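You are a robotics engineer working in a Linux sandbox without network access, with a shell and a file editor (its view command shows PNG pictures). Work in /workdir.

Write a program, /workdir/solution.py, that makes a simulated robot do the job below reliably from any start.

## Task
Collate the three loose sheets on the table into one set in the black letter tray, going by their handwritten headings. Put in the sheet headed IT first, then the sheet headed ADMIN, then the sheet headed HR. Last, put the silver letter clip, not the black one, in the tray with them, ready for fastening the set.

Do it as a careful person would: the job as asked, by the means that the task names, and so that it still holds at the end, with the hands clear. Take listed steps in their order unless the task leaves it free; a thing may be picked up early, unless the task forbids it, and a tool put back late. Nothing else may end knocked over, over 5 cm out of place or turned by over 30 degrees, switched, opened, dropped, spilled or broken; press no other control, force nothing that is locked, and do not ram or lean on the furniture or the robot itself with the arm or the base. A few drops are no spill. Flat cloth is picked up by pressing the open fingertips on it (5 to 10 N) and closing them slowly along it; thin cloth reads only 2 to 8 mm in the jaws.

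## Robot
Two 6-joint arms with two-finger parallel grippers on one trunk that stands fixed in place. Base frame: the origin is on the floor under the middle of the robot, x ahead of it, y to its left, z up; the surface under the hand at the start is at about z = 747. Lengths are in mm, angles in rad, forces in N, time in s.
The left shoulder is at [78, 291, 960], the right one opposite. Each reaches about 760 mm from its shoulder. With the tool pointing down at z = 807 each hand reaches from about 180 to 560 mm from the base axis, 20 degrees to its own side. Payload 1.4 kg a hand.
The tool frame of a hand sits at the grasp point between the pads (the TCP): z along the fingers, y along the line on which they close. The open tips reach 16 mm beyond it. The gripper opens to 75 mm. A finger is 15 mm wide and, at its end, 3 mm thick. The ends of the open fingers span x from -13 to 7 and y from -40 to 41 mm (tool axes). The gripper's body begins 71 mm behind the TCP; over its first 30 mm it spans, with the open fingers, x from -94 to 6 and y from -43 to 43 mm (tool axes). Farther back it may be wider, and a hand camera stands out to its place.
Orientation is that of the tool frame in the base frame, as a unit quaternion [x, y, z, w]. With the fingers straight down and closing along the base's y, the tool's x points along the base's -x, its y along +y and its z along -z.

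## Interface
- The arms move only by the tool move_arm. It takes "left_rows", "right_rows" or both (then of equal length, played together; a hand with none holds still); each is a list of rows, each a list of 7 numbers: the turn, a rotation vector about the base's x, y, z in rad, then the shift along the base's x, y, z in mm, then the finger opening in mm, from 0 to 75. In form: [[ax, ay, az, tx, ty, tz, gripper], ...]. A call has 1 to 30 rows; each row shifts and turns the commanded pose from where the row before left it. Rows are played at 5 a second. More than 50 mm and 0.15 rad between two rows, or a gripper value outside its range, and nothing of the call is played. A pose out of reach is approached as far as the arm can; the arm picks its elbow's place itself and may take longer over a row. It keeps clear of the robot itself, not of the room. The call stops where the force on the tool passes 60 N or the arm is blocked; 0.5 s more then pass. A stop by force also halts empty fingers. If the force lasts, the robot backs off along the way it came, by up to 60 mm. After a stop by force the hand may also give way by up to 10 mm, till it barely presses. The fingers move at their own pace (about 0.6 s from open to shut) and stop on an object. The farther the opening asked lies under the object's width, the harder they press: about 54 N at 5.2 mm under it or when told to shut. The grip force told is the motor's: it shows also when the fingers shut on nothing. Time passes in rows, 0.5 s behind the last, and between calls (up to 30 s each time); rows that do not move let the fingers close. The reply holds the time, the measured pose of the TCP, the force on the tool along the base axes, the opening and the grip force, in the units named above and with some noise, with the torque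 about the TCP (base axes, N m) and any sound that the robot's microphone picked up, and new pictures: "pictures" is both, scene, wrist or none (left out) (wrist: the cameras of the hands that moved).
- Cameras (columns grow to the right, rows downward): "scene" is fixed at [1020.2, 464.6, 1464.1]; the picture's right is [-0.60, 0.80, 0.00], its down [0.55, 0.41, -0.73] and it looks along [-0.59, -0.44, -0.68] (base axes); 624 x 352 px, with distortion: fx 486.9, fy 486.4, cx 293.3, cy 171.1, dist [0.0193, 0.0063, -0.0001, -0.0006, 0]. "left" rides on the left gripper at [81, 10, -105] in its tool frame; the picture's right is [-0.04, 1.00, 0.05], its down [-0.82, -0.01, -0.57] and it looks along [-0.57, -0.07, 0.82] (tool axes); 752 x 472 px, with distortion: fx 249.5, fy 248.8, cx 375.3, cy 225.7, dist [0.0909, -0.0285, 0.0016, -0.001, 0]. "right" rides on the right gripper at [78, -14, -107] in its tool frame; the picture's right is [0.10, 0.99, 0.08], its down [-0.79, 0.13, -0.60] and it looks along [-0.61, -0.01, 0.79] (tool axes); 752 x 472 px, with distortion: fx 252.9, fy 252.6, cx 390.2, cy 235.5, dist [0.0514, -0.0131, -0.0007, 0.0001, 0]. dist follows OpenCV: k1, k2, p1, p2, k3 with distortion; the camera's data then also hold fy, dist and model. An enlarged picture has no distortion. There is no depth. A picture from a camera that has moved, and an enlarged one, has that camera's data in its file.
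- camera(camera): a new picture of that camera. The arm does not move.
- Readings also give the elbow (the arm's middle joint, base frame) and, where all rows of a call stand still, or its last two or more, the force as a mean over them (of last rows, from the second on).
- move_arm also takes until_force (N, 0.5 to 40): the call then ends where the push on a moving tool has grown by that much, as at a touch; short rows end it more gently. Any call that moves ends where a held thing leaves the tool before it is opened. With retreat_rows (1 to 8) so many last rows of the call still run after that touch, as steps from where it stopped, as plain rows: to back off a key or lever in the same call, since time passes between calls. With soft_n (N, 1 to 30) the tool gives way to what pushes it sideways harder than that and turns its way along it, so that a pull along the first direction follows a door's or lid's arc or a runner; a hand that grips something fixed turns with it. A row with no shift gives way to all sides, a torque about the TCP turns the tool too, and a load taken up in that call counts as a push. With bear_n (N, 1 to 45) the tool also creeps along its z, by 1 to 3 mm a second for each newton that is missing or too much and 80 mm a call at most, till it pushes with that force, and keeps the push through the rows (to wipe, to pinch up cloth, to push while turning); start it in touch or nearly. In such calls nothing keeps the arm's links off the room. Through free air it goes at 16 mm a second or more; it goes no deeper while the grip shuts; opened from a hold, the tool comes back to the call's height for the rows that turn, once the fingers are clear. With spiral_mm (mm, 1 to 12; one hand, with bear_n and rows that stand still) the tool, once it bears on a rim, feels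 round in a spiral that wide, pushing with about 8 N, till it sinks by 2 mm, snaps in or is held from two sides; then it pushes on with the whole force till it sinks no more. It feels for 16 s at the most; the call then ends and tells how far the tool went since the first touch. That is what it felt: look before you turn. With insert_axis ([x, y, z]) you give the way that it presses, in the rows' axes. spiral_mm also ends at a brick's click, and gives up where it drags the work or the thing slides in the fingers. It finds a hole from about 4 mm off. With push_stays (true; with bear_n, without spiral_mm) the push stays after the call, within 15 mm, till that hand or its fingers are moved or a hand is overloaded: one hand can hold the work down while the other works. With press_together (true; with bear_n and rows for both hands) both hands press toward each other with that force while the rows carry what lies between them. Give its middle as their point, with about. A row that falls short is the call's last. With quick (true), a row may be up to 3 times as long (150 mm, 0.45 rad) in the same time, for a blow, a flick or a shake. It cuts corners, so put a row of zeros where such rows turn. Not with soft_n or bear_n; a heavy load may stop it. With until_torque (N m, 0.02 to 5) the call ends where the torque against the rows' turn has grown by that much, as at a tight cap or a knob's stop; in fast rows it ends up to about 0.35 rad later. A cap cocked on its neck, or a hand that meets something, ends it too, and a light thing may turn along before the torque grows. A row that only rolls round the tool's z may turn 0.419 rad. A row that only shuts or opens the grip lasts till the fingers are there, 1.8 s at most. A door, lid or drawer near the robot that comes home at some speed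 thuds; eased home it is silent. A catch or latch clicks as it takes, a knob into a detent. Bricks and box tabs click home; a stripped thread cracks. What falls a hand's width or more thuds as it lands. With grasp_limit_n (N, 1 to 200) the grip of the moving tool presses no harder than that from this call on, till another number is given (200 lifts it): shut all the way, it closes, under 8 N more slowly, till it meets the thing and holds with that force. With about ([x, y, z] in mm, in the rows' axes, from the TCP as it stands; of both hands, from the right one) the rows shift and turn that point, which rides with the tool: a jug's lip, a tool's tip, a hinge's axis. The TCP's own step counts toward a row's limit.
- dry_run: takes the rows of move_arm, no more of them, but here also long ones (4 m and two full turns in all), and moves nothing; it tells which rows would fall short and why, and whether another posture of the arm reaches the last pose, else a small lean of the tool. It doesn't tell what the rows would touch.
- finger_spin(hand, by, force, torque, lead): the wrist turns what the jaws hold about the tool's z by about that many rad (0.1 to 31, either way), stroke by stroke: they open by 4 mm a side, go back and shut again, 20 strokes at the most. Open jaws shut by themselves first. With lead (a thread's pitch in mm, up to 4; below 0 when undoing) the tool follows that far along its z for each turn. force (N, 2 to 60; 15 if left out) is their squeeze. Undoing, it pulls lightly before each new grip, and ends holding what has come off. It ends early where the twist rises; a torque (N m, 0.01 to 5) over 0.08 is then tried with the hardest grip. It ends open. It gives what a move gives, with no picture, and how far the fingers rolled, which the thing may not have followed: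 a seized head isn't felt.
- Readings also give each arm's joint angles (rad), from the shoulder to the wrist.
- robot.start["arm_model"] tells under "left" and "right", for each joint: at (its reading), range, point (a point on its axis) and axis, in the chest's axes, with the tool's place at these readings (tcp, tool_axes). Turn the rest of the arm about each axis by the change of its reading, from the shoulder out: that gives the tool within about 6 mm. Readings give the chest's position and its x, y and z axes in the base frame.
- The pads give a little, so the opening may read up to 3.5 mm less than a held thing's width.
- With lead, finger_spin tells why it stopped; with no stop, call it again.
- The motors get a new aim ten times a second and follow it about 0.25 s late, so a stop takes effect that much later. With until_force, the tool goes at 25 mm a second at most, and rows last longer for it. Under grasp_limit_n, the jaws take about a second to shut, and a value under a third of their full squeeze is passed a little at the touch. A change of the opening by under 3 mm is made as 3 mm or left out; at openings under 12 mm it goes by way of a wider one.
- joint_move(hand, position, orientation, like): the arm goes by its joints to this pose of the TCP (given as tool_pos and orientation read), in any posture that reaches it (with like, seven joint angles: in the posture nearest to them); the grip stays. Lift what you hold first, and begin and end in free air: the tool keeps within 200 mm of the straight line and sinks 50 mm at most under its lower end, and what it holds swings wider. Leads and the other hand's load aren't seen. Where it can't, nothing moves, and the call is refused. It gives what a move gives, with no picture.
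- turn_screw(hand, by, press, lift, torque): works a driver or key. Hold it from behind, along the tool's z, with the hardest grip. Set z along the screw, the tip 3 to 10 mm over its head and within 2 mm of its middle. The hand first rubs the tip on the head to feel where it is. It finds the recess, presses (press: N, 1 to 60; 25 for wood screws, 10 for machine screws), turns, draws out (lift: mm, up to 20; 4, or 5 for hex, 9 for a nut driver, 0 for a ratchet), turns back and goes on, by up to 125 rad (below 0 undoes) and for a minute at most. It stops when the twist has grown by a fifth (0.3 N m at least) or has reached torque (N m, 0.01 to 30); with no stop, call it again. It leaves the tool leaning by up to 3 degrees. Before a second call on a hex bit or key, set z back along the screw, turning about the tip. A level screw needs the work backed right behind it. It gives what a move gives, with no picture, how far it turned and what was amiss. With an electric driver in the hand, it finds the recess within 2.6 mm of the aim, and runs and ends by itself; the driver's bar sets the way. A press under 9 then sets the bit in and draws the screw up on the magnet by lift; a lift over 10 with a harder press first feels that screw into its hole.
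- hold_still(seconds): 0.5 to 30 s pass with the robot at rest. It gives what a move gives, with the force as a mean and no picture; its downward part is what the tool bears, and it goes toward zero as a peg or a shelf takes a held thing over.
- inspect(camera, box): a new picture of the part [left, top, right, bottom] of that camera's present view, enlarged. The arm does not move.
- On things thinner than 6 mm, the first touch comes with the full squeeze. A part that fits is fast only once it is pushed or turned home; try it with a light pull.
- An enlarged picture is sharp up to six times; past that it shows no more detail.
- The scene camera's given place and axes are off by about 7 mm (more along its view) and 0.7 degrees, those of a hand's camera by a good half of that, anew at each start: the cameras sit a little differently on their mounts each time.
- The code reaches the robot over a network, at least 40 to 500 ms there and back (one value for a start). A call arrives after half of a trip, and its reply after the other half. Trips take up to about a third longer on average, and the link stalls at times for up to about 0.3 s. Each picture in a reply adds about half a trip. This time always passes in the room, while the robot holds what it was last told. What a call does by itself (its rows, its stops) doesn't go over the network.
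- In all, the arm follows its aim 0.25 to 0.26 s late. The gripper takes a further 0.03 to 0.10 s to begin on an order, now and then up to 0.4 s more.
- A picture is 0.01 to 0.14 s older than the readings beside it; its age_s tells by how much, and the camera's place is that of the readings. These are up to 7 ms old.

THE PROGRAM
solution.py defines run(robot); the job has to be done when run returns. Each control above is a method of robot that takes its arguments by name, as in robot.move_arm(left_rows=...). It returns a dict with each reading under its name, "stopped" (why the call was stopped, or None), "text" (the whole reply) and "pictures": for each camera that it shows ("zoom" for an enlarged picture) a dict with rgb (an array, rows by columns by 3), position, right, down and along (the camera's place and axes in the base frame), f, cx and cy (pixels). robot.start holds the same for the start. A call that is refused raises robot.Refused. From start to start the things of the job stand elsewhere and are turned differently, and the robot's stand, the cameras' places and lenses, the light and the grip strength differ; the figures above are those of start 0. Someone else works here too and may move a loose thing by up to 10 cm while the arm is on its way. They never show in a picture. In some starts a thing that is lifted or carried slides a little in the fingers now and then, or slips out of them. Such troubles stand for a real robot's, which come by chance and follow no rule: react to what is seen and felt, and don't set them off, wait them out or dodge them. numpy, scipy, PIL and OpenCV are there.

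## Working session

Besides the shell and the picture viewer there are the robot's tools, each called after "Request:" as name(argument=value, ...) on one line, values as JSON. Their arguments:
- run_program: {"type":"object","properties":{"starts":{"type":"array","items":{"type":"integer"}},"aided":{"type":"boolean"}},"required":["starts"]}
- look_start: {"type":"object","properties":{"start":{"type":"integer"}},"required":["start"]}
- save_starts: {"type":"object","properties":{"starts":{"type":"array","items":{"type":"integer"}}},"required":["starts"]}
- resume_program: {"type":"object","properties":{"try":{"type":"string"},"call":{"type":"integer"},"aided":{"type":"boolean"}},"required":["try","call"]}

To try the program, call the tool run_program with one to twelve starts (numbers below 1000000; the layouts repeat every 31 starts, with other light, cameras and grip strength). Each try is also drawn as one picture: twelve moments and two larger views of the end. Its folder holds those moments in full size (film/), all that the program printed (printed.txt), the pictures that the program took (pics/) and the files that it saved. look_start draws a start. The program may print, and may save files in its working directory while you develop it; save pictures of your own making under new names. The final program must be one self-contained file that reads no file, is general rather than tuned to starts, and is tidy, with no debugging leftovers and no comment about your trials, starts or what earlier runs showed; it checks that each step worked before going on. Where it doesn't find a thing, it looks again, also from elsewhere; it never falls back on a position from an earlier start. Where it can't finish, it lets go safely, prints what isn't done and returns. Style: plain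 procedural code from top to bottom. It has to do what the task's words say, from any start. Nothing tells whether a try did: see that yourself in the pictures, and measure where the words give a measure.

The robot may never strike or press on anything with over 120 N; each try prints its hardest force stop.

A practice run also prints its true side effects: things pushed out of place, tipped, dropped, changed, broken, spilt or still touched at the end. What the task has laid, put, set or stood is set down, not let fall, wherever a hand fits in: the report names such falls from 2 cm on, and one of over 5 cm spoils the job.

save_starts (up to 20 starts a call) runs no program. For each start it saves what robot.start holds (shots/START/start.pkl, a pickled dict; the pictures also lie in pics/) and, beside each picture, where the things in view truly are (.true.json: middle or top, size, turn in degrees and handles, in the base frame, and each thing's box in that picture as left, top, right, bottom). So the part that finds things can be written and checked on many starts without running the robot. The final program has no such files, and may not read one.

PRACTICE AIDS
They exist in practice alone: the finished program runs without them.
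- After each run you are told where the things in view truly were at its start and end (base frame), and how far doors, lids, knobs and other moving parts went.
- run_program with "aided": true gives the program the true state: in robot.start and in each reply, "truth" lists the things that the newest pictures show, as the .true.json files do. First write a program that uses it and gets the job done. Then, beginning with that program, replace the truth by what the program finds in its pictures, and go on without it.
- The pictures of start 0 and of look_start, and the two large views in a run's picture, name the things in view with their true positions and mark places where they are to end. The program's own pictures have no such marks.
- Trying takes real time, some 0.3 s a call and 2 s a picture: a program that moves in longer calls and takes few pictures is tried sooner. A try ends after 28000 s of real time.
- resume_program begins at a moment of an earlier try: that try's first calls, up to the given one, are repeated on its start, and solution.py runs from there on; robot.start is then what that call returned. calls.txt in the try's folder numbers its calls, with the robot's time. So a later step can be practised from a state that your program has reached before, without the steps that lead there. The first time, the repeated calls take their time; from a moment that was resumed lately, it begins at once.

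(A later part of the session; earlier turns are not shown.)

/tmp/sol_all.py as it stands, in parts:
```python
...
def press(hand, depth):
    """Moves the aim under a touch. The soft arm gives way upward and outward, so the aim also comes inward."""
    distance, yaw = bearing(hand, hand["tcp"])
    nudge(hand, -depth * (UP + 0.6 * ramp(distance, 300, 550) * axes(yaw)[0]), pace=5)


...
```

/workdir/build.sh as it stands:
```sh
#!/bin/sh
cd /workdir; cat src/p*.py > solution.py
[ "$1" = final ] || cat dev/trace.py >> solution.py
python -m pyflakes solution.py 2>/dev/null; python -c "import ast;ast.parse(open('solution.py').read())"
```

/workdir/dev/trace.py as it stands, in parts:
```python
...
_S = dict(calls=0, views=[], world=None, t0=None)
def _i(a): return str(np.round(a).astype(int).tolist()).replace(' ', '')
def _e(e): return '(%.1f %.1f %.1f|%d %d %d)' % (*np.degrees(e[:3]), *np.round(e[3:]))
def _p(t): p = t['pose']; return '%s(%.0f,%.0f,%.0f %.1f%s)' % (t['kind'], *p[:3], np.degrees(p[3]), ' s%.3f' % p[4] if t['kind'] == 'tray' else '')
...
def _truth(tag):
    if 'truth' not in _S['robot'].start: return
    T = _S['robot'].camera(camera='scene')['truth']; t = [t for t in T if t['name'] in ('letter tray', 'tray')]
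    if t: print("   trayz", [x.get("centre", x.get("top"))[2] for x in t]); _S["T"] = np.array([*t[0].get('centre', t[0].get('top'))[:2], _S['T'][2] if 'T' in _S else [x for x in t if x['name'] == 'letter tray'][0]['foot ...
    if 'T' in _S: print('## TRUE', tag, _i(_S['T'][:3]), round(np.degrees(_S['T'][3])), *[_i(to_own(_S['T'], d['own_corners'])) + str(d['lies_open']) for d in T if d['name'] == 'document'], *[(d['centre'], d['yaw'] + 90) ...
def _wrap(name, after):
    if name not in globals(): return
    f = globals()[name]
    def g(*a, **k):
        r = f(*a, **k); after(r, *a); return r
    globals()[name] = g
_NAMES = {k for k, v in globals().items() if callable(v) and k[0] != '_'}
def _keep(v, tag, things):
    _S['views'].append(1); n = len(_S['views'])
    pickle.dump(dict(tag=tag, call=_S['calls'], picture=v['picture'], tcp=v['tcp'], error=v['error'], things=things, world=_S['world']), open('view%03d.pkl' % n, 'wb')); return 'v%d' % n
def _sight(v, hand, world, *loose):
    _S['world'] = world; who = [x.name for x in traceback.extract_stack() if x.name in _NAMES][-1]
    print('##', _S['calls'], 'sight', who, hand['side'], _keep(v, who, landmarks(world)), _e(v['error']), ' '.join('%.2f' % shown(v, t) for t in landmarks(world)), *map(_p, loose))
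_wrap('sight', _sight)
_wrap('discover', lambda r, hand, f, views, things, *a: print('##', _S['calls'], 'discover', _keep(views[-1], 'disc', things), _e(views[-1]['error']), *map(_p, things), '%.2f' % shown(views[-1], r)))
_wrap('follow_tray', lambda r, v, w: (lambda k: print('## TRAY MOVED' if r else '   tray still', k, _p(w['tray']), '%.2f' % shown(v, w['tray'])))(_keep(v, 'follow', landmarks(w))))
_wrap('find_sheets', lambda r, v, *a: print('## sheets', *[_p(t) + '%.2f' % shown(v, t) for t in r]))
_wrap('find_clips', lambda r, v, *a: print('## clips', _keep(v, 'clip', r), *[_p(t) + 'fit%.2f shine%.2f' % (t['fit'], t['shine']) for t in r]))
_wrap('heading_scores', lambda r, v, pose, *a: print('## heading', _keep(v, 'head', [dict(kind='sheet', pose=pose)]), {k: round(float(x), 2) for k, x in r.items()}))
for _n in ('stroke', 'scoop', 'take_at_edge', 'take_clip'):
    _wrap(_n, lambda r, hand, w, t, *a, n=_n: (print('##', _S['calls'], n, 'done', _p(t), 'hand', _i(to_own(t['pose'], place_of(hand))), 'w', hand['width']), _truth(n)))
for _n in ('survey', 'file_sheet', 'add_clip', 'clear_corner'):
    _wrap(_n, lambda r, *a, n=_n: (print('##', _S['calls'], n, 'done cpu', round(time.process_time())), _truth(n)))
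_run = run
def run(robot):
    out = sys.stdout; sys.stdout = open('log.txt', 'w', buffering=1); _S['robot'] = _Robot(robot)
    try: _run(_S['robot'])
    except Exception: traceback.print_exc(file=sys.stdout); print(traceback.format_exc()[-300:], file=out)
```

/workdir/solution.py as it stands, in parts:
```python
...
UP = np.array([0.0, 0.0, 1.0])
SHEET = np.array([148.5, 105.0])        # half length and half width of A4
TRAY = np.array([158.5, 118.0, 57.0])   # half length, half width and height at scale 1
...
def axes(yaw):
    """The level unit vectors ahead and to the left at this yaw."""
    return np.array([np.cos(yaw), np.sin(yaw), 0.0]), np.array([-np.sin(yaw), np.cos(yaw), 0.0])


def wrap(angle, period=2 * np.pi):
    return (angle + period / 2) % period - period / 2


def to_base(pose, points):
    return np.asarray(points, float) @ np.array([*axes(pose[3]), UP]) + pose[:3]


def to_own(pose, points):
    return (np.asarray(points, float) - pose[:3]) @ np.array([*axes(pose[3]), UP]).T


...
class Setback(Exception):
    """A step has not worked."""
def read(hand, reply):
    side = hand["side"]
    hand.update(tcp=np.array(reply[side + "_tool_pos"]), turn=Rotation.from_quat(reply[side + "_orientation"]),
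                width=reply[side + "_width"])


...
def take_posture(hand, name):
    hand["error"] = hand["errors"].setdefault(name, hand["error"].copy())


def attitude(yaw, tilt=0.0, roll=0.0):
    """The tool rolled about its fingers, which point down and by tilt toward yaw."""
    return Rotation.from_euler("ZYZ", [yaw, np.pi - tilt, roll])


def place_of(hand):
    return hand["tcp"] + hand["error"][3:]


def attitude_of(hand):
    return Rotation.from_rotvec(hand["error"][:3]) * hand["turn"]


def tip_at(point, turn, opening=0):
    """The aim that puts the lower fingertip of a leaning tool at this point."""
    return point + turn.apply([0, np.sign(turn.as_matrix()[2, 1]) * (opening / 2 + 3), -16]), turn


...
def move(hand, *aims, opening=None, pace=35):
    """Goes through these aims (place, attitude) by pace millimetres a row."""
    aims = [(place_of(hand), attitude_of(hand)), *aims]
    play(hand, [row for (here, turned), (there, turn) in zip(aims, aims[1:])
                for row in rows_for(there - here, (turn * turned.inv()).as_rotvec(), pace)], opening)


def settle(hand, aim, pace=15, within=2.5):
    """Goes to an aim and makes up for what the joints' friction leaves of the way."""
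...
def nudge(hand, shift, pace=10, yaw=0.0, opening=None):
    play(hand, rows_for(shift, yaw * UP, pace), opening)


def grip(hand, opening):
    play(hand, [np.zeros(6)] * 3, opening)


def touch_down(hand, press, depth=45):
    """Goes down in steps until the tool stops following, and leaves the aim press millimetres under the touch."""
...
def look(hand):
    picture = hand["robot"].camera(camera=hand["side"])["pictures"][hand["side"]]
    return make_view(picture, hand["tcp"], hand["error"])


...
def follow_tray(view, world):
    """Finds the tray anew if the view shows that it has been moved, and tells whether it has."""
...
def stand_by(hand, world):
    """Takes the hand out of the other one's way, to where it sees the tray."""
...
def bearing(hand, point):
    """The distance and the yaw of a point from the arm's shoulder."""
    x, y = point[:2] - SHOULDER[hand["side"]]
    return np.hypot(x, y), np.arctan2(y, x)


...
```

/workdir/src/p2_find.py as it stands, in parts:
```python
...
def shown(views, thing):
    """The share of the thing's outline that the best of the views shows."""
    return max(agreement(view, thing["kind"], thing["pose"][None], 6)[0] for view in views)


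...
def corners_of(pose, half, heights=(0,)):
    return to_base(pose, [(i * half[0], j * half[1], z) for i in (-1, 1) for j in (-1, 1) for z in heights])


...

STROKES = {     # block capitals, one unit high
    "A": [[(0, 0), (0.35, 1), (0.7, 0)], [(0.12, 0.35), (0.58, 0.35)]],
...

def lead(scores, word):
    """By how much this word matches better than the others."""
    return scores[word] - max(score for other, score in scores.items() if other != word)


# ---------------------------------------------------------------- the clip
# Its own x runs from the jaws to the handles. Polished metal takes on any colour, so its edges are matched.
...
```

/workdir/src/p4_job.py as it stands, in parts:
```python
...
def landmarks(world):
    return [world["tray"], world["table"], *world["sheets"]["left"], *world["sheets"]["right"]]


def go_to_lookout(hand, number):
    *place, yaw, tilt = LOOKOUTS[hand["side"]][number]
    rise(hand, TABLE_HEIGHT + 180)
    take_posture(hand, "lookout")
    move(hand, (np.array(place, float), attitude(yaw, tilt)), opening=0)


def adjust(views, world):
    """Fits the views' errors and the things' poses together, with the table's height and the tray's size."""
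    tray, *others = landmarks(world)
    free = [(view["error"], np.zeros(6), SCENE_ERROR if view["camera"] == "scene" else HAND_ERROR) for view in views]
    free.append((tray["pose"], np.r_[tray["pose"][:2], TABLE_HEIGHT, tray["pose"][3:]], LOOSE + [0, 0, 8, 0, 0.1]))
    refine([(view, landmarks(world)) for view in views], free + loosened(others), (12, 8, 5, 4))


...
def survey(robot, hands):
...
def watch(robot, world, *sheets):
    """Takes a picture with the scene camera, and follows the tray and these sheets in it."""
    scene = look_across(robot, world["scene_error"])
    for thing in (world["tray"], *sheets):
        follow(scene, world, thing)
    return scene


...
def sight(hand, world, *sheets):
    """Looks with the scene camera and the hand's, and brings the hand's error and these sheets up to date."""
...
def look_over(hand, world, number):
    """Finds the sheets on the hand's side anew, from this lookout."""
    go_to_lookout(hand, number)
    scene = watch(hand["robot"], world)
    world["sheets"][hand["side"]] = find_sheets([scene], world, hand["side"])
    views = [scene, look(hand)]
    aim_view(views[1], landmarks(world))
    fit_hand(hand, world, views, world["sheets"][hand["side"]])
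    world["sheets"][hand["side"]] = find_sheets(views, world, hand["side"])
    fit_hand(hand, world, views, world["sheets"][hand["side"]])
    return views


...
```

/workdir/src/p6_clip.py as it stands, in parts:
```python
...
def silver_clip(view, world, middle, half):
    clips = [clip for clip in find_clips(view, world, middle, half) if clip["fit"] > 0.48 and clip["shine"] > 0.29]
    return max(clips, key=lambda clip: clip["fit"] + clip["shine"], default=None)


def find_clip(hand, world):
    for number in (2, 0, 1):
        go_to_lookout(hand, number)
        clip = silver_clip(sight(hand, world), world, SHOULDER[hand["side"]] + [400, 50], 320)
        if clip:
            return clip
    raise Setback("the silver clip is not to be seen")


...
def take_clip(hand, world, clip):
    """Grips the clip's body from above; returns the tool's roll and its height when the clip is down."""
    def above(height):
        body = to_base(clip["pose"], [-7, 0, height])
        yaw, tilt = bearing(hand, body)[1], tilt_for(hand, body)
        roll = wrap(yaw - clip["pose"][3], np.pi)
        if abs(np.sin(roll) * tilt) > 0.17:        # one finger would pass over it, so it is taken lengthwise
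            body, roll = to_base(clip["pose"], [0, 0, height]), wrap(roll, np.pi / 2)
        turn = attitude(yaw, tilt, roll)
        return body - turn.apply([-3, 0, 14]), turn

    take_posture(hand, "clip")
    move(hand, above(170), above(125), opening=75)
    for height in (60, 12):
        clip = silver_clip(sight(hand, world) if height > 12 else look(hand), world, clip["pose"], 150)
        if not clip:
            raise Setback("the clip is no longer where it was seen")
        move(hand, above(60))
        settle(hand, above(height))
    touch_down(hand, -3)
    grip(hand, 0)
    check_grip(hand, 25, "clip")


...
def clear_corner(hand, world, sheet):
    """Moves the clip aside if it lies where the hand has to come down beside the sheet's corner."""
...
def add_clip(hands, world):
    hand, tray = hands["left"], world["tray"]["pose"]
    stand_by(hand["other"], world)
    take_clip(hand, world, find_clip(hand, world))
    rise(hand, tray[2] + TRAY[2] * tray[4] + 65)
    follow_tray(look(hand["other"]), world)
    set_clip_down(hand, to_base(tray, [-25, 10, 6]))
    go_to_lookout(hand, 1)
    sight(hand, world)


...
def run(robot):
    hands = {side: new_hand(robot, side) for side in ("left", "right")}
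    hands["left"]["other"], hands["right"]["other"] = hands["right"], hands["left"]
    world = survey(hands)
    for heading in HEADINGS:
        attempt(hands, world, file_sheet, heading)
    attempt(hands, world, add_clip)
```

```bash
cd /workdir; cat > src/p5_sheets.py <<'E'


# ---------------------------------------------------------------- the sheets
# A flat sheet cannot be pinched from above without a crease, so it is taken by its faces: on the right
# at the table's edge, and on the left, where the robot's beam bars the edge, at a corner that curls up.

OVERHANG = 56       # of a sheet beyond the table's edge, for the grip there


def check_grip(hand, least, what):
    if hand["width"] < least:
        raise Setback(f"the {what} is not in the fingers")


def from_left(yaw, tilt):
    return attitude(yaw - np.pi / 2, tilt, -np.pi / 2)


def from_front(yaw, tilt):
    return attitude(yaw, tilt, np.pi / 2)


def tilt_for(hand, point):
    """The least tilt at which the tool reaches this point."""
    return np.clip((bearing(hand, point)[0] - 455) / 250, 0, 1.0)


def scoop(hand, world, sheet):
    """Slides the lower finger along the table and under the sheet's far left corner, and grips."""
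    def beside(height):
        point = to_base(sheet["pose"], [SHEET[0] - 10, SHEET[1] + 25, height])
        return tip_at(point, from_left(sheet["pose"][3], 1.05), 30)

    take_posture(hand, "scoop")
    move(hand, beside(150), beside(85), opening=30)
    sight(hand, world, sheet)
    move(hand, beside(50))
    settle(hand, beside(14))
    touch_down(hand, 4)
    ahead, left = axes(sheet["pose"][3])
    nudge(hand, -(to_own(sheet["pose"], place_of(hand))[1] - to_own(sheet["pose"], beside(0)[0])[1] + 46) * left, pace=5)
    nudge(hand, -40 * ahead - 10 * left + 8 * UP, pace=5)
    grip(hand, 0)


def overhang_of(world, sheet):
    return -to_own(world["table"]["pose"], to_base(sheet["pose"], [-SHEET[0], 0, 0]))[0]


def far_left_corner(world, sheet):
    """In the tray's axes."""
    return to_own(world["tray"]["pose"], to_base(sheet["pose"], [*SHEET, 0]))


def stroke(hand, world, sheet):
    """Draws the sheet toward the table's edge with a fingertip, and returns it as it lies then."""
    table, pose = world["table"]["pose"], sheet["pose"]

    def over(height):
        """Near the end, where no other sheet lies under it, until that end gets to the table's edge."""
        overhang = overhang_of(world, sheet)
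        inset = 34 if overhang < -50 else max(overhang, OVERHANG) + 38
        offsets = np.arange(np.clip(60 * wrap(pose[3] - table[3]), -25, 25), 70, 5)
        points = [to_base(pose, [inset - SHEET[0], offset, height]) for offset in offsets]
        point = next((point for point in points if bearing(hand, point)[0] < 680), points[-1])
        return point, from_front(bearing(hand, point)[1] + 0.3, max(tilt_for(hand, point), 0.75))

    take_posture(hand, "stroke")
    move(hand, tip_at(*over(150)), tip_at(*over(100)), opening=0)
    sight(hand, world, sheet)
    settle(hand, tip_at(*over(16)), within=4)
    touch_down(hand, 16)
    ahead, left = axes(table[3])
    length = min(to_own(table, over(0)[0])[0] - 28, OVERHANG - overhang_of(world, sheet))
    behind_tray = far_left_corner(world, sheet)[0] > TRAY[0] * world["tray"]["pose"][4]
    way, start = -length * (ahead + 0.12 * behind_tray * left), hand["tcp"]
    nudge(hand, way)
    nudge(hand, (start + way - hand["tcp"]) @ ahead * ahead)
    press(hand, -16)
    nudge(hand, 20 * UP, pace=5)
    look_over(hand, world, 0)
    if not world["sheets"]["right"]:
        raise Setback("the sheet is lost from sight")
    return min(world["sheets"]["right"], key=lambda found: np.linalg.norm(found["pose"][:3] - pose[:3] - way))


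def take_at_edge(hand, world, sheet):
    """Draws the sheet part way over the table's edge, grips it there, and returns it as it lies then."""
    def before(inset, height):
        point = to_base(sheet["pose"], [inset - SHEET[0], 0, height])
        return tip_at(point, from_front(sheet["pose"][3], 1.15), 50)

    for strokes in itertools.count():
        if -12 < overhang_of(world, sheet) - OVERHANG < 25:
            break
        if strokes == 6:
            raise Setback("the sheet does not come to the table's edge")
        sheet = stroke(hand, world, sheet)
    take_posture(hand, "edge")
    move(hand, before(-50, 130), before(-50, 90), opening=50)
    sight(hand, world, sheet)
    move(hand, before(-35, 40))
    settle(hand, before(-25, -23))
    settle(hand, before(min(28, overhang_of(world, sheet) - 22), -23), pace=10)
    grip(hand, 0)
    return sheet


def way_up(world, sheet, held):
    """The aims that peel a sheet off the table's edge, so that its far left corner rises along the tray's wall."""
    tray, corner = world["tray"]["pose"], far_left_corner(world, sheet)
    skew = wrap(sheet["pose"][3] - tray[3])
    aims = [(to_base(sheet["pose"], [held[0] + 28, held[1], 110]), from_front(tray[3] + skew, 1.15))]
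    for back, height, share in ((170, 185, 0.7), (80, 255, 0.0), (80, 380, 0.0)):
        hanging = np.r_[to_base(tray, corner), tray[3] + share * skew]
        aims.append((to_base(hanging, [-back, held[1] - SHEET[1] + 10, height]), from_front(hanging[3], 1.2)))
    return aims


def way_in(side, tray, held):
    """The aims that drape a sheet into the tray. held: the grip's x and y on the sheet."""
    x, y = held
    if side == "left":      # the right edge goes down first
        lean, steps = from_left, [(x, 200, 370, 1.1), (30, -30, 370, 1.1), (30, -30, 280, 1.1), (50, 0, 200, 1.0),
                                  (x - 15, y - 35, 130, 0.9), (x, y - 12, TRAY[2] * tray[4] + 10, 0.75)]
    else:                   # the far end goes down first
        lean, steps = from_front, [(-60, -120, 380, 1.25), (30, y, 370, 1.25), (30, y, 290, 1.25), (-20, y, 235, 1.25),
                                   (-80, y, 170, 1.25), (-130, y, 100, 1.15), (x - 25, y, 50, 1.05), (x + 4, y, 40, 1.0)]
    return [(to_base(tray, step[:3]), lean(tray[3], step[3])) for step in steps]


def rehearse(hand, world):
    """Learns the hand's error in the posture in which it will lay the sheet down."""
    tray = world["tray"]["pose"]
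    take_posture(hand, "tray")
    if hand["side"] == "left":
        move(hand, (to_base(tray, [70, 110, 200]), from_left(tray[3], 0.9)), opening=0)
    else:
        move(hand, (to_base(tray, [-190, 0, 170]), from_front(tray[3], 1.0)), opening=0)
    sight(hand, world)


def file_sheet(hands, world, heading):
    hand, sheet = find_headed(hands, world, heading)
    side, tray = hand["side"], world["tray"]["pose"]
    stand_aside(hands["right" if side == "left" else "left"])
    if side == "left":
        clear_corner(hand, world, sheet)
    rehearse(hand, world)
    world.setdefault("tray_place", tray.copy())
    if side == "left":
        scoop(hand, world, sheet)
    else:
        sheet = take_at_edge(hand, world, sheet)
    check_grip(hand, 0.7, "sheet")
    held = to_own(sheet["pose"], place_of(hand))[:2]
    if side == "left":
        ahead = axes(sheet["pose"][3])[0]
        nudge(hand, 120 * UP + 25 * ahead, pace=20)
        nudge(hand, 140 * UP + 20 * ahead, pace=20)
    else:
        move(hand, *way_up(world, sheet, held), pace=15)
    world["sheets"][side] = [other for other in world["sheets"][side] if other is not sheet]
    take_posture(hand, "tray")
    for stage in (slice(0, 1), slice(1, 2), slice(1, -1)):
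        check_grip(hand, 0.7, "sheet")
        watch(hand["robot"], world)
        move(hand, *way_in(side, tray, held)[stage], pace=15)
    check_grip(hand, 0.7, "sheet")
    settle(hand, way_in(side, tray, held)[-1], pace=10)
    nudge(hand, 6 * UP, pace=2, opening=20)
    nudge(hand, attitude_of(hand).apply([0, 0, -50]), pace=8)
    stand_aside(hand)
    sight(hand, world)
    put_tray_back(hands["left"], world)


def put_tray_back(hand, world):
    """Slides the tray back by its left wall if a sheet that caught on it has taken it along."""
    tray, place = world["tray"]["pose"], world["tray_place"]

    def at_wall(pose, height):
        point = to_base(pose, np.multiply([0, TRAY[1] - 2, TRAY[2]], pose[4]) + height * UP)
        yaw = bearing(hand, point)[1]
        return point, attitude(yaw, tilt_for(hand, point), wrap(yaw - pose[3]))

    if abs(corners_of(tray, TRAY) - corners_of(place, TRAY)).max() > 30:
        take_posture(hand, "wall")
        move(hand, at_wall(tray, 130), opening=55)
        sight(hand, world)
        move(hand, at_wall(tray, 45))
        settle(hand, at_wall(tray, -14))
        grip(hand, 0)
        check_grip(hand, 1.5, "tray's wall")
        settle(hand, at_wall(place, -14), pace=8, within=4)
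        grip(hand, 40)
        stand_aside(hand)
        watch(hand["robot"], world)
    del world["tray_place"]
E
python - <<'E'
p='src/p4_job.py';s=open(p).read()
s=s.replace('''def adjust(''','''def stand_aside(hand):
    go_to_lookout(hand, 2 if hand["side"] == "left" else 0)


def adjust(''')
open(p,'w').write(s)
p='src/p2_find.py';s=open(p).read()
a=s.index('def lead(');b=s.index('# ---------------------------------------------------------------- the clip')
s=s[:a]+s[b:]
s=s.replace('STROKES = {','LEGIBLE = 0.55      # the least score of a heading\nSTROKES = {')
open(p,'w').write(s)
p='src/p6_clip.py';s=open(p).read()
s=s.replace('silver_clip(sight(hand, world), world','silver_clip(sight(hand, world)[1], world').replace('sight(hand, world) if height','sight(hand, world)[1] if height')
s=s.replace('stand_by(hand["other"], world)','stand_aside(hands["right"])').replace('follow_tray(look(hand["other"]), world)','watch(hand["robot"], world)')
s=s.replace('''    hands["left"]["other"], hands["right"]["other"] = hands["right"], hands["left"]
    world = survey(hands)''','''    world = survey(robot, hands)''')
open(p,'w').write(s)

p='dev/trace.py';s=open(p).read()
a=s.index('def _keep(');b=s.index('_run = run')
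s=s[:a]+'''def _keep(v, tag, things):
    _S['views'].append(1); n = len(_S['views'])
    pickle.dump(dict(tag=tag, call=_S['calls'], picture=v['picture'], tcp=v['tcp'], error=v['error'], things=things, world=_S['world']), open('view%03d.pkl' % n, 'wb')); return 'v%d' % n
def _sight(vs, hand, world, *loose):
    _S['world'] = world; who = [x.name for x in traceback.extract_stack() if x.name in _NAMES][-1]
    if loose and not isinstance(loose[0], dict): loose = world['sheets'][hand['side']]; who += ':over'
    print('##', _S['calls'], who, hand['side'][0], *[_keep(v, who, landmarks(world)) for v in vs], _e(vs[1]['error']), ' '.join('%d/%d' % (100 * shown(vs[:1], t), 100 * shown(vs[1:], t)) for t in landmarks(world)), *map(_p, loose))
_wrap('sight', _sight); _wrap('look_over', _sight)
def _world(w, vs):
    _S['world'] = w; L = landmarks(w) if w else []
    print('##', _S['calls'], 'world', *[_keep(v, 'world', L) + _e(v['error']) for v in vs], *[_p(t) + '%.2f' % shown(vs, t) for t in L])
_wrap('read_world', _world)
_follow = follow
def follow(v, w, t):
    a = t['pose'].copy(); b = shown([v], t); _follow(v, w, t)
    if (a != t['pose']).any(): print('## MOVED', _keep(v, 'follow', landmarks(w)), _p(t), 'by', _i(to_own(a, t['pose'][:3])[:2]), '%.2f>%.2f' % (b, shown([v], t)))
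_wrap('find_clips', lambda r, v, *a: print('## clips', _keep(v, 'clip', r), *[_p(t) + 'fit%.2f shine%.2f' % (t['fit'], t['shine']) for t in r]))
_wrap('heading_scores', lambda r, v, pose, *a: print('## heading', _keep(v, 'head', [dict(kind='sheet', pose=pose)]), *['%.2f' % x for x in r.values()]))
for _n in ('survey', 'stroke', 'scoop', 'take_at_edge', 'take_clip', 'file_sheet', 'add_clip', 'clear_corner'):
    _wrap(_n, lambda r, *a, n=_n: (print('##', _S['calls'], n, 'done cpu', round(time.process_time())), _truth(n)))
'''+s[b:]
s=s.replace('print("   trayz", [x.get("centre", x.get("top"))[2] for x in t]); ','')
open(p,'w').write(s)
E
cat > dev/cheat.py <<'E'
_rh = read_heading
def find_headed(hands, world, heading):
    hand = hands['left' if heading == 'IT' else 'right']
    for number in ((0,) if heading == 'IT' else (1, 0)):
        views = look_over(hand, world, number)
        for s in world['sheets'][hand['side']]: print('## reading', heading, _p(s)); _rh(hand['robot'], views, s['pose'])
    return hand, max(world['sheets'][hand['side']], key=lambda s: overhang_of(world, s))
E
./build.sh; cat dev/cheat.py >> solution.py
```

```text
(no output)
```

Request:
run_program(starts=[0,7,16,19], aided=true)

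```text
start 0: the program ran to its end; ended at 464 s after 290 calls; force stops 0; side effects: none; picture: runs/020_start0/film.png
truly, at the start (base frame, mm): document middle [304.0, 268.0, 748.0], its own corners [[125.0, 301.0, 749.0], [213.0, 110.0, 750.0], [483.0, 235.0, 747.0], [394.0, 425.0, 753.0]], 100% lying open; tray top [503.0, 83.0, 751.0], turned -49.0 degrees; document middle [695.0, -108.0, 748.0], its own corners [[533.0, -191.0, 749.0], [718.0, -288.0, 747.0], [857.0, -26.0, 748.0], [671.0, 72.0, 747.0]], 100% lying open; document middle [754.0, -70.0, 748.0], its own corners [[582.0, -131.0, 747.0], [754.0, -252.0, 749.0], [925.0, -9.0, 750.0], [754.0, 112.0, 751.0]], 100% lying open; letter clip middle [537.0, 353.0, 755.0], turned 109.0 degrees; letter tray middle [503.0, 83.0, 777.0], turned -49.0 degrees; silver clip jaw middle [544.0, 355.0, 760.0], turned to -0.0 degrees (shut 0.0, open 30.0)
truly, at the end (base frame, mm): document middle [505.0, 90.0, 751.0], its own corners [[324.0, 79.0, 752.0], [455.0, -85.0, 751.0], [687.0, 101.0, 751.0], [555.0, 263.0, 762.0]], 100% lying open; tray top [503.0, 86.0, 751.0], turned -49.0 degrees; document middle [503.0, 95.0, 752.0], its own corners [[322.0, 78.0, 753.0], [458.0, -82.0, 752.0], [684.0, 112.0, 751.0], [547.0, 269.0, 767.0]], 100% lying open; document middle [503.0, 95.0, 753.0], its own corners [[322.0, 78.0, 753.0], [458.0, -81.0, 754.0], [684.0, 112.0, 755.0], [547.0, 269.0, 768.0]], 100% lying open; letter clip middle [476.0, 75.0, 760.0], turned 76.0 degrees; silver clip jaw middle [483.0, 73.0, 765.0], turned to -0.0 degrees (shut 0.0, open 30.0); letter tray middle [503.0, 86.0, 777.0], turned -49.0 degrees
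truly, parts that move: silver clip jaw turns from 0 (shut) to 30 (open) degrees: -0 at the start, -0 to -0 on the way, -0 at the end; punch lever turns from 0 (shut) to 30 (open) degrees: -0 at the start, -0 to -0 on the way, -0 at the end; clear key slides from 0 (shut) to 2 (open) mm: -0 at the start, -0 to -0 on the way, -0 at the end; one key slides from 0 (shut) to 2 (open) mm: -0 at the start, -0 to -0 on the way, -0 at the end

start 7: the program ran to its end; ended at 464 s after 257 calls; force stops 0; side effects: it on the floor; admin on the floor; in tray was pushed out of place; picture: runs/020_start7/film.png
truly, at the start (base frame, mm): document middle [289.0, 273.0, 755.0], its own corners [[108.0, 287.0, 757.0], [216.0, 107.0, 757.0], [471.0, 259.0, 755.0], [363.0, 439.0, 761.0]], 100% lying open; tray top [506.0, 110.0, 759.0], turned -43.0 degrees; document middle [716.0, -60.0, 756.0], its own corners [[565.0, -161.0, 756.0], [761.0, -236.0, 755.0], [867.0, 41.0, 756.0], [671.0, 116.0, 761.0]], 100% lying open; document middle [772.0, -16.0, 755.0], its own corners [[608.0, -95.0, 755.0], [791.0, -197.0, 757.0], [936.0, 62.0, 758.0], [753.0, 164.0, 759.0]], 100% lying open; letter clip middle [499.0, 402.0, 763.0], turned 132.0 degrees; silver clip jaw middle [504.0, 407.0, 768.0], turned to -0.0 degrees (shut 0.0, open 30.0); letter tray middle [506.0, 110.0, 788.0], turned -43.0 degrees
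truly, at the end (base frame, mm): document middle [-202.0, -1312.0, 5.0], its own corners [[-266.0, -1482.0, 7.0], [-63.0, -1428.0, 7.0], [-138.0, -1141.0, 5.0], [-341.0, -1195.0, 11.0]], 100% lying open; document middle [342.0, -840.0, 21.0], its own corners [[240.0, -726.0, 42.0], [384.0, -722.0, 76.0], [470.0, -959.0, 18.0], [264.0, -991.0, 5.0]], 84% lying open; document middle [447.0, -40.0, 755.0], its own corners [[291.0, 52.0, 760.0], [307.0, -157.0, 756.0], [603.0, -133.0, 758.0], [587.0, 76.0, 759.0]], 100% lying open; letter clip middle [499.0, 402.0, 763.0], turned 132.0 degrees; silver clip jaw middle [504.0, 407.0, 768.0], turned to -0.0 degrees (shut 0.0, open 30.0)
truly, parts that move: silver clip jaw turns from 0 (shut) to 30 (open) degrees: -0 at the start, -0 to -0 on the way, -0 at the end; punch lever turns from 0 (shut) to 30 (open) degrees: -0 at the start, -0 to -0 on the way, -0 at the end; clear key slides from 0 (shut) to 2 (open) mm: -0 at the start, -0 to -0 on the way, -0 at the end; one key slides from 0 (shut) to 2 (open) mm: -0 at the start, -0 to -0 on the way, -0 at the end; zero key slides from 0 (shut) to 2 (open) mm: -0 at the start, -0 to -0 on the way, -0 at the end; two key slides from 0 (shut) to 2 (open) mm: -0 at the start, -0 to -0 on the way, -0 at the end; four key slides from 0 (shut) to 2 (open) mm: -0 at the start, -0 to -0 on the way, -0 at the end; equals key slides from 0 (shut) to 2 (open) mm: -0 at the start, -0 to -0 on the way, -0 at the end
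~~~~~^^^^^^^^^^^^^^^^^^^^^^^
  File "solution.py", line 1032, in find_headed
    return hand, max(world['sheets'][hand['side']], key=lambda s: overhang_of(world, s))
                 ~~~^^^^^^^^^^^^^^^^^^^^^^^^^^^^^^^^^^^^^^^^^^^^^^^^^^^^^^^^^^^^^^^^^^^^
ValueError: max() iterable argument is empty

start 16: the program ran to its end; ended at 527 s after 334 calls; force stops 0; side effects: none; picture: runs/020_start16/film.png
truly, at the start (base frame, mm): document middle [261.0, 286.0, 751.0], its own corners [[79.0, 284.0, 752.0], [201.0, 114.0, 753.0], [442.0, 287.0, 750.0], [320.0, 457.0, 756.0]], 100% lying open; tray top [491.0, 141.0, 754.0], turned -38.0 degrees; document middle [715.0, -11.0, 751.0], its own corners [[572.0, -124.0, 752.0], [773.0, -183.0, 750.0], [858.0, 102.0, 751.0], [656.0, 161.0, 754.0]], 100% lying open; document middle [766.0, 38.0, 751.0], its own corners [[609.0, -54.0, 750.0], [800.0, -140.0, 752.0], [923.0, 130.0, 753.0], [732.0, 217.0, 754.0]], 100% lying open; letter clip middle [435.0, 444.0, 758.0], turned 71.0 degrees; silver clip jaw middle [442.0, 442.0, 763.0], turned to -0.0 degrees (shut 0.0, open 30.0); letter tray middle [491.0, 141.0, 782.0], turned -38.0 degrees
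truly, at the end (base frame, mm): document middle [495.0, 150.0, 755.0], its own corners [[318.0, 111.0, 755.0], [473.0, -31.0, 754.0], [673.0, 189.0, 754.0], [517.0, 328.0, 768.0]], 100% lying open; tray top [491.0, 141.0, 754.0], turned -38.0 degrees; document middle [491.0, 128.0, 755.0], its own corners [[318.0, 73.0, 756.0], [485.0, -54.0, 754.0], [664.0, 182.0, 755.0], [497.0, 309.0, 759.0]], 100% lying open; document middle [492.0, 126.0, 755.0], its own corners [[318.0, 73.0, 756.0], [483.0, -55.0, 761.0], [666.0, 178.0, 757.0], [501.0, 307.0, 760.0]], 100% lying open; letter clip middle [470.0, 157.0, 763.0], turned 33.0 degrees; silver clip jaw middle [474.0, 151.0, 768.0], turned to -0.0 degrees (shut 0.0, open 30.0); letter tray middle [491.0, 141.0, 782.0], turned -38.0 degrees
truly, parts that move: silver clip jaw turns from 0 (shut) to 30 (open) degrees: -0 at the start, -0 to 0.4 on the way, -0 at the end; punch lever turns from 0 (shut) to 30 (open) degrees: -0 at the start, -0 to -0 on the way, -0 at the end; clear key slides from 0 (shut) to 2 (open) mm: -0 at the start, -0 to -0 on the way, -0 at the end

start 19: the program ran to its end; ended at 482 s after 300 calls; force stops 0; side effects: hr is still touched; picture: runs/020_start19/film.png
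truly, at the start (base frame, mm): document middle [328.0, 214.0, 752.0], its own corners [[150.0, 250.0, 753.0], [235.0, 58.0, 754.0], [506.0, 178.0, 756.0], [421.0, 370.0, 758.0]], 100% lying open; tray top [524.0, 28.0, 756.0], turned -50.0 degrees; document middle [710.0, -160.0, 753.0], its own corners [[546.0, -237.0, 753.0], [728.0, -341.0, 752.0], [875.0, -82.0, 752.0], [693.0, 18.0, 767.0]], 100% lying open; document middle [774.0, -128.0, 752.0], its own corners [[602.0, -187.0, 752.0], [772.0, -309.0, 754.0], [946.0, -68.0, 755.0], [775.0, 54.0, 755.0]], 100% lying open; letter clip middle [637.0, 373.0, 759.0], turned 162.0 degrees; letter tray middle [524.0, 28.0, 786.0], turned -50.0 degrees
truly, at the end (base frame, mm): document middle [529.0, 10.0, 756.0], its own corners [[348.0, 15.0, 757.0], [463.0, -160.0, 757.0], [711.0, 4.0, 756.0], [595.0, 179.0, 759.0]], 100% lying open; tray top [523.0, 13.0, 756.0], turned -51.0 degrees; document middle [518.0, 17.0, 757.0], its own corners [[337.0, 0.0, 758.0], [474.0, -160.0, 757.0], [699.0, 33.0, 756.0], [562.0, 191.0, 767.0]], 100% lying open; document middle [653.0, -315.0, 1009.0], its own corners [[550.0, -264.0, 1145.0], [685.0, -423.0, 1139.0], [737.0, -384.0, 866.0], [592.0, -233.0, 861.0]], 23% lying open; letter clip middle [637.0, 373.0, 759.0], turned 162.0 degrees; silver clip jaw middle [639.0, 380.0, 764.0], turned to -0.0 degrees (shut 0.0, open 30.0)
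truly, parts that move: silver clip jaw turns from 0 (shut) to 30 (open) degrees: -0 at the start, -0 to -0 on the way, -0 at the end; punch lever turns from 0 (shut) to 30 (open) degrees: -0 at the start, -0 to -0 on the way, -0 at the end; clear key slides from 0 (shut) to 2 (open) mm: -0 at the start, -0 to -0 on the way, -0 at the end; zero key slides from 0 (shut) to 2 (open) mm: -0 at the start, -0 to -0 on the way, -0 at the end; one key slides from 0 (shut) to 2 (open) mm: -0 at the start, -0 to -0 on the way, -0 at the end; two key slides from 0 (shut) to 2 (open) mm: -0 at the start, -0 to -0 on the way, -0 at the end; equals key slides from 0 (shut) to 2 (open) mm: -0 at the start, -0 to -0 on the way, -0 at the end; four key slides from 0 (shut) to 2 (open) mm: -0 at the start, -0 to -0 on the way, -0 at the end
^^^^^^^^^^^^^^^^^^^^^^^^^^^^^^^^^^^^^^^
  File "solution.py", line 454, in play
    raise Setback(f"the {hand['side']} arm was stopped: {reply['stopped']}")
<run_path>.Setback: the right arm was stopped: stopped in row 16 (right hand): the arm was blocked; the commanded pose is now the measured one
```

```bash
cd /workdir
cat > dev/lg.sh <<'E'
#!/bin/sh
grep '##\|setback\|stopped\|not done' /workdir/runs/$1/log.txt | grep -v 'heading\|reading\|done cpu\|## clips' | sed 's/^## //;s/sheet(/s(/g;s/,7[0-9][0-9] / /g' | cut -c1-${2:-230}
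E
chmod +x dev/lg.sh; dev/lg.sh 020_start7 | head -32
```

```text
5 world v1(-0.3 0.1 0.5|-2 -7 -2) v2(-0.2 2.5 2.0|0 -2 -3) v3(0.4 1.2 0.2|2 8 -2) tray(507,107 47.1 s1.093)0.85 table(265,-47 47.0)0.77 s(290,269 31.2)0.86 s(716,-60 69.5)0.56 s(772,-16 61.2)0.56
TRUE survey [506,110,755] 47 [[-142,412,2],[-200,210,2],[85,127,0],[143,329,6]]1.0 [[-158,-228,1],[-79,-422,0],[196,-311,1],[117,-117,6]]1.0 [[-80,-214,0],[-30,-418,2],[258,-347,3],[208,-144,4]]1.0 ([499.0, 402.0, 763.0], 222.0)
9 find_headed:over l v4 v5 (-0.2 2.5 1.9|0 -3 -3) 85/68 76/20 50/85 53/18 23/55 s(290,269 31.2)
15 find_clip l v8 v9 (-1.1 2.2 1.9|-1 -7 -4) 85/55 76/0 48/52 53/12 23/37
TRUE clear_corner [506,110,755] 47 [[-142,412,2],[-200,210,2],[85,127,0],[143,329,6]]1.0 [[-158,-228,1],[-79,-422,0],[196,-311,1],[117,-117,6]]1.0 [[-80,-214,0],[-30,-418,2],[258,-347,3],[208,-144,4]]1.0 ([499.0, 402.0, 763.0], 22
19 rehearse l v11 v12 (-1.3 3.5 1.8|5 -4 -9) 84/48 76/0 46/20 52/10 23/27
22 scoop l v13 v14 (-2.9 3.0 1.1|8 -10 3) 85/73 76/15 53/44 53/5 23/15 s(290,269 31.2)
TRUE scoop [506,110,755] 47 [[-149,406,8],[-204,204,2],[83,127,0],[135,323,31]]1.0 [[-158,-228,1],[-79,-422,0],[196,-311,1],[117,-117,6]]1.0 [[-80,-214,0],[-30,-418,2],[258,-347,3],[208,-144,4]]1.0 ([499.0, 402.0, 763.0], 222.0)
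57 file_sheet l v15 v16 (-1.4 2.3 2.0|-2 -6 -4) 84/59 76/0 53/17 23/37
TRUE file_sheet [506,110,755] 47 [[-148,120,6],[-165,-88,6],[130,-114,4],[148,95,10]]1.0 [[-158,-228,1],[-79,-422,0],[196,-311,1],[117,-117,6]]1.0 [[-80,-214,0],[-30,-418,2],[258,-347,3],[208,-144,4]]1.0 ([499.0, 402.0, 763.0], 22
61 find_headed:over r v17 v18 (0.2 1.5 0.0|1 6 0) 85/47 76/67 53/54 23/43 s(716,-60 69.5) s(772,-16 61.3)
68 find_headed:over r v23 v24 (0.5 1.4 0.3|2 8 -1) 85/41 76/64 53/54 23/45 s(716,-60 69.6) s(772,-16 61.3)
76 rehearse r v29 v30 (-1.2 0.9 -0.2|13 -5 -4) 85/55 76/36 52/20 23/11
79 stroke r v31 v32 (-0.2 1.5 0.1|8 -3 -2) 83/0 65/19 52/29 23/34 s(716,-60 69.4)
MOVED v33 tray(488,33 27.9 s1.093) by [-67,-36] -0.14>0.95
98 stroke:over r v34 v35 (0.7 1.1 -0.1|7 7 0) 94/73 47/62 67/59 36/33 s(636,-193 52.3) s(783,-51 55.7)
TRUE stroke [486,35,755] 27 [[-137,114,6],[-155,-95,6],[141,-120,4],[159,89,10]]1.0 [[-150,-238,1],[-62,-428,0],[207,-304,0],[119,-114,5]]1.0 [[45,-189,0],[145,-375,2],[406,-234,3],[306,-48,4]]1.0 ([499.0, 402.0, 763.0], 222.0)
102 stroke r v36 v37 (-0.2 1.1 -0.1|9 -5 -2) 93/0 45/12 61/37 35/36 s(636,-193 52.2)
MOVED v38 tray(483,10 21.3 s1.093) by [-16,-18] 0.14>1.00
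120 stroke:over r v39 v40 (0.7 1.2 -0.0|7 7 0) 100/77 36/51 49/56 38/38 s(601,-233 44.6) s(790,-65 59.4)
TRUE stroke [480,11,755] 21 [[-135,116,6],[-155,-94,6],[141,-121,4],[160,88,10]]1.0 [[-154,-232,-5],[-70,-425,-9],[202,-307,1],[118,-115,4]]1.0 [[80,-191,0],[209,-357,2],[443,-174,3],[315,-9,4]]1.0 ([499.0, 402.0, 763.0], 222.0)
MOVED v41 s(607,-226 44.9) by [9,0] 0.50>0.67
124 take_at_edge r v42 v43 (0.9 0.7 0.4|6 -1 6) 100/5 35/9 67/23 38/26 s(607,-226 44.8)
TRUE take_at_edge [480,10,755] 21 [[-135,116,6],[-155,-92,6],[140,-121,4],[160,87,10]]1.0 [[-140,-237,46],[-65,-424,26],[204,-306,0],[117,-114,4]]1.0 [[81,-192,0],[210,-357,2],[443,-173,3],[314,-8,4]]1.0 ([499.0, 402.0, 763.0], 22
MOVED v44 tray(460,-39 5.7 s1.093) by [-39,-38] 0.00>0.67
setback: the right hand does not get to where it is needed
148 find_headed:over r v45 v46 (0.1 1.4 0.1|2 7 0) 93/82 50/10 55/78 s(795,-69 62.4)
153 find_headed:over r v49 v50 (0.5 1.2 0.1|1 10 -2) 98/56 50/48 55/72 s(795,-69 62.4)
159 rehearse r v53 v54 (-2.2 -0.1 -0.0|5 -7 -1) 81/36 51/0 55/17
162 stroke r v55 v56 (0.3 1.4 -0.2|3 -3 -4) 89/0 36/16 39/11 s(795,-69 62.5)
192 stroke:over r v57 v58 (7.9 6.7 6.6|-2 9 -2) -32/-27 51/58 80/1 s(688,-241 51.1)
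TRUE stroke [480,10,755] 21 [[-1231,-1126,-748],[-1022,-1148,-748],[-989,-853,-750],[-1198,-831,-744]]1.0 [[-232,-349,256],[-103,-315,286],[52,-456,121],[-136,-535,72]]0.68 [[-78,-290,5],[24,-473,2],[283,-326,3],[179,-144,4]]1.0 (
```

View /workdir/runs/020_start7/film.png

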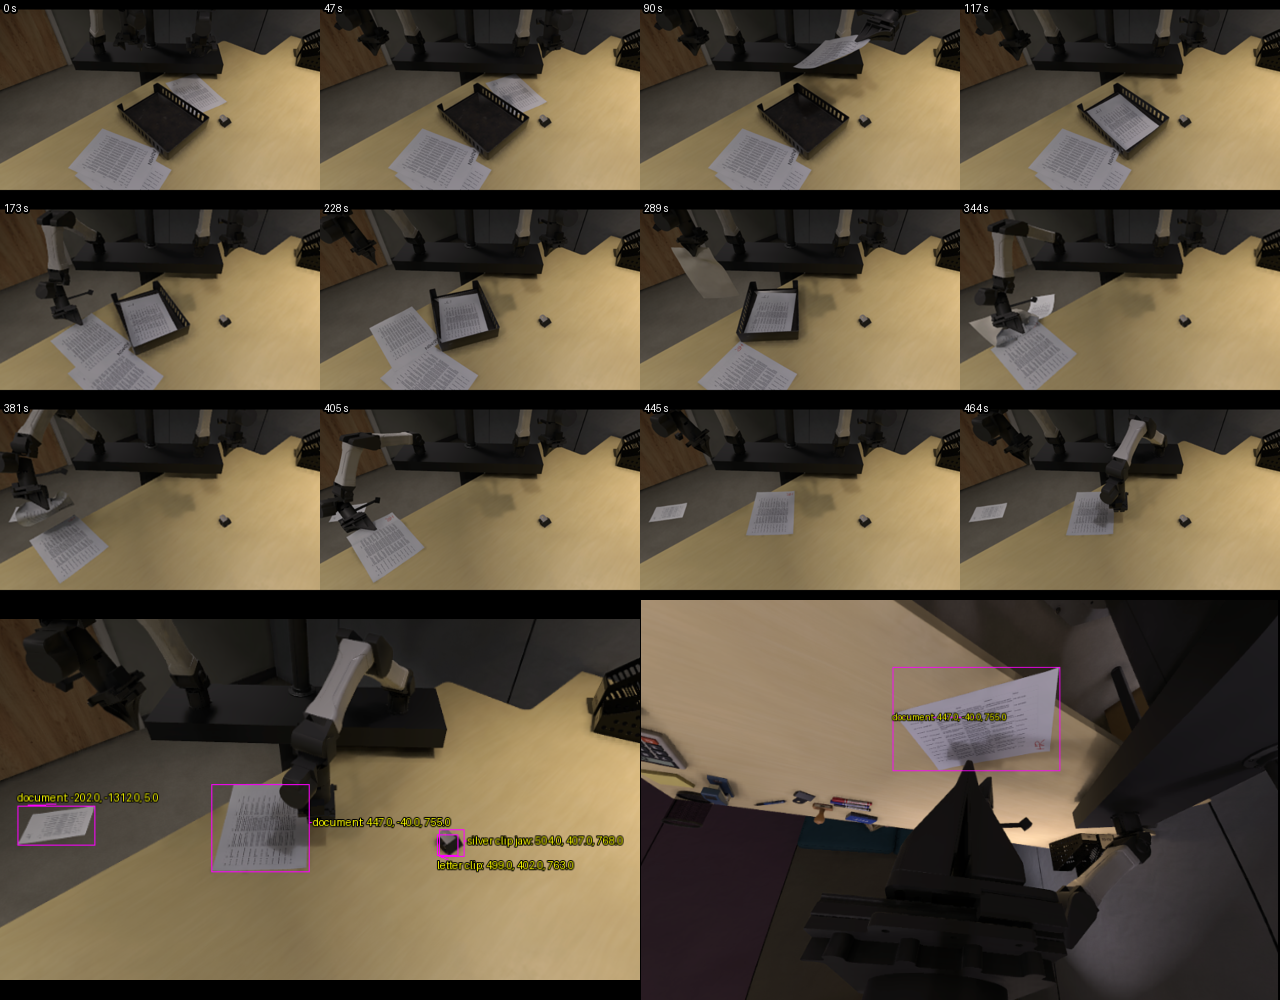

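```bash
cd /workdir; awk '$1>=125 && $1<=161' runs/020_start7/log.txt | grep -- '->' | cut -c1-112; echo; dev/lg.sh 020_start19 175 | sed -n '12,40p' | grep -v 'over r\|stroke r' | sed 's/\[\[[^ ]*\]\]1.0 //'; grep -B4 -m1 stopped runs/020_start19/log.txt | cut -c1-130
```

```text
   125 file_sheet/take_at_edge/move r [21,25,-61] -> [ 467.7 -357.1  827. ] F [0,-1,3] w 50.2  
   126 file_sheet/take_at_edge/settle/move r [8,8,-66] -> [ 472.2 -346.2  757.9] F [-3,0,3] w 50.2  
   127 file_sheet/take_at_edge/settle/nudge r [2,-2,2] -> [ 476.  -348.5  760. ] F [-2,1,1] w 50.2  
   128 file_sheet/take_at_edge/settle/move r [34,34,1] -> [ 509.4 -316.1  760.6] F [-2,-1,1] w 50.2  
   129 file_sheet/take_at_edge/grip r [0,0,0] -> [ 514.8 -316.1  767.8] F [-1,0,2] w 1.5  
   131 file_sheet/move r [79,149,364] -> [ 588.5 -166.  1111.1] F [1,-1,-3] w 1.5  
   133 file_sheet/move r [-190,6,31] -> [ 401.9 -161.  1154.3] F [4,-1,4] w 1.5  
   135 file_sheet/move r [75,126,-22] -> [ 472.8  -37.2 1125.1] F [-4,-4,-3] w 1.5  
   137 file_sheet/move r [-176,-16,-313] -> [324.  -48.4 874.4] F [0,1,4] w 1.5  SHORT
   138 file_sheet/settle/move r [2,-2,-72] -> [324.1 -49.3 864.4] F [-1,1,2] w 1.5  SHORT
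   139 file_sheet/settle/nudge r [1,-1,-44] -> [325.8 -54.1 821.1] F [-3,1,3] w 1.5  
   140 file_sheet/settle/nudge r [0,3,-13] -> [326.  -53.9 819.2] F [-2,0,4] w 1.5  SHORT
   141 file_sheet/settle/nudge r [0,2,-12] -> [326.  -53.9 819.2] F [-2,1,2] w 1.5  SHORT
   142 file_sheet/settle/nudge r [0,2,-12] -> [326.  -53.9 819.2] F [-2,1,3] w 1.5  SHORT
   143 file_sheet/settle/nudge r [0,2,-12] -> [326.  -53.9 819.2] F [-2,0,2] w 1.5  SHORT
   144 file_sheet/settle/nudge r [0,2,-12] -> [326.  -53.9 819.2] F [-3,0,2] w 1.5  SHORT
   145 find_headed/look_over/go_to_lookout/rise/nudge r [0,0,115] -> [325.  -53.4 928.7] F [3,0,-4] w 1.5  
   146 sheet/find_headed/look_over/go_to_lookout/move r [168,-223,92] -> [ 473.6 -249.8 1017.5] F [-6,1,-3] w 1.
   151 sheet/find_headed/look_over/go_to_lookout/move r [-106,-127,12] -> [ 371.  -379.1 1025.8] F [8,0,5] w 1.5
   156 file_sheet/stand_aside/go_to_lookout/move l [2,-2,0] -> [ 332.1  385.  1025.1] F [2,2,1] w 0.0  
   157 file_sheet/rehearse/move r [-114,326,-94] -> [264.6 -77.9 935.4] F [0,-4,-2] w 1.5  SHORT
   160 file_sheet/take_at_edge/stroke/move r [440,-83,-63] -> [ 708.3 -154.9  889.4] F [1,0,2] w 1.5  

77 rehearse r v32 v33 (0.1 1.8 -2.7|13 -4 1) 100/77 89/35 60/11 41/20
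MOVED v36 tray(497,-48 20.8 s1.126) by [-72,-39] -0.14>0.99
TRUE stroke [493,-50,752] 21 [[-149,-223,1],[-70,-419,0],[206,-307,0],[125,-116,18]]1.0 [[50,-187,0],[140,-377,2],[409,
MOVED v41 tray(488,-72 14.1 s1.126) by [-17,-19] 0.17>0.99
TRUE stroke [485,-74,752] 14 [[-145,-215,-3],[-73,-412,-8],[205,-310,0],[132,-115,16]]1.0 [[86,-191,0],[211,-360,2],[45
MOVED v44 s(587,-314 33.9) by [9,0] 0.32>0.51
126 take_at_edge r v45 v46 (1.4 2.9 -1.8|13 5 3) 99/27 38/15 28/52 75/12 s(578,-319 33.4)
TRUE take_at_edge [485,-74,752] 14 [[-145,-214,8],[-74,-411,6],[205,-310,0],[132,-115,16]]1.0 [[86,-192,0],[211,-360,2]
148 file_sheet r v47 v48 (-1.1 0.4 -2.3|1 10 -2) 98/59 63/62 84/67
151 put_tray_back l v49 v50 (-1.1 0.4 -0.4|0 11 -2) 83/43 50/0 84/37
MOVED v51 tray(525,15 39.0 s1.126) by [58,76] -0.16>0.95
TRUE file_sheet [523,13,752] 39 [[-153,107,6],[-147,-104,5],[149,-95,4],[142,114,15]]1.0 [[-88,-265,1],[-38,-468,2],[250
179 rehearse r v60 v61 (0.1 1.6 -2.6|13 -4 0) 95/77 85/35 96/9
TRUE stroke [523,13,752] 39 [[-153,107,6],[-147,-104,5],[149,-95,4],[142,114,15]]1.0 [[-286,-298,1],[-237,-502,2],[52,-4
TRUE stroke [523,13,752] 39 [[-153,107,6],[-147,-104,5],[149,-95,4],[142,114,15]]1.0 [[-339,-296,-17],[-291,-499,-5],[-3
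227 take_at_edge r v70 v71 (-0.8 1.6 -2.1|7 13 0) 95/91 64/62 66/68 s(619,-374 52.7)
setback: the right hand does not get to where it is needed
   296 file_sheet/take_at_edge/grip r [0,0,0] -> [ 528.8 -482.7  761.5] F [-1,-1,1] w 1.6  
## 296 take_at_edge done cpu 162
## TRUE take_at_edge [523,13,752] 39 [[-135,112,5],[-156,-97,5],[140,-125,4],[160,84,7]]1.0 [[-153,107,6],[-147,-104,5],[149,-95,4
   298 file_sheet/move r [79,156,371] -> [ 616.8 -331.  1131.2] F [1,-1,0] w 1.6  
   300 file_sheet/move r [-74,218,3] -> [ 616.7 -330.9 1130.2] F [-1,0,0] w 1.6 stopped in row 16 (right hand): the arm was blocke
```

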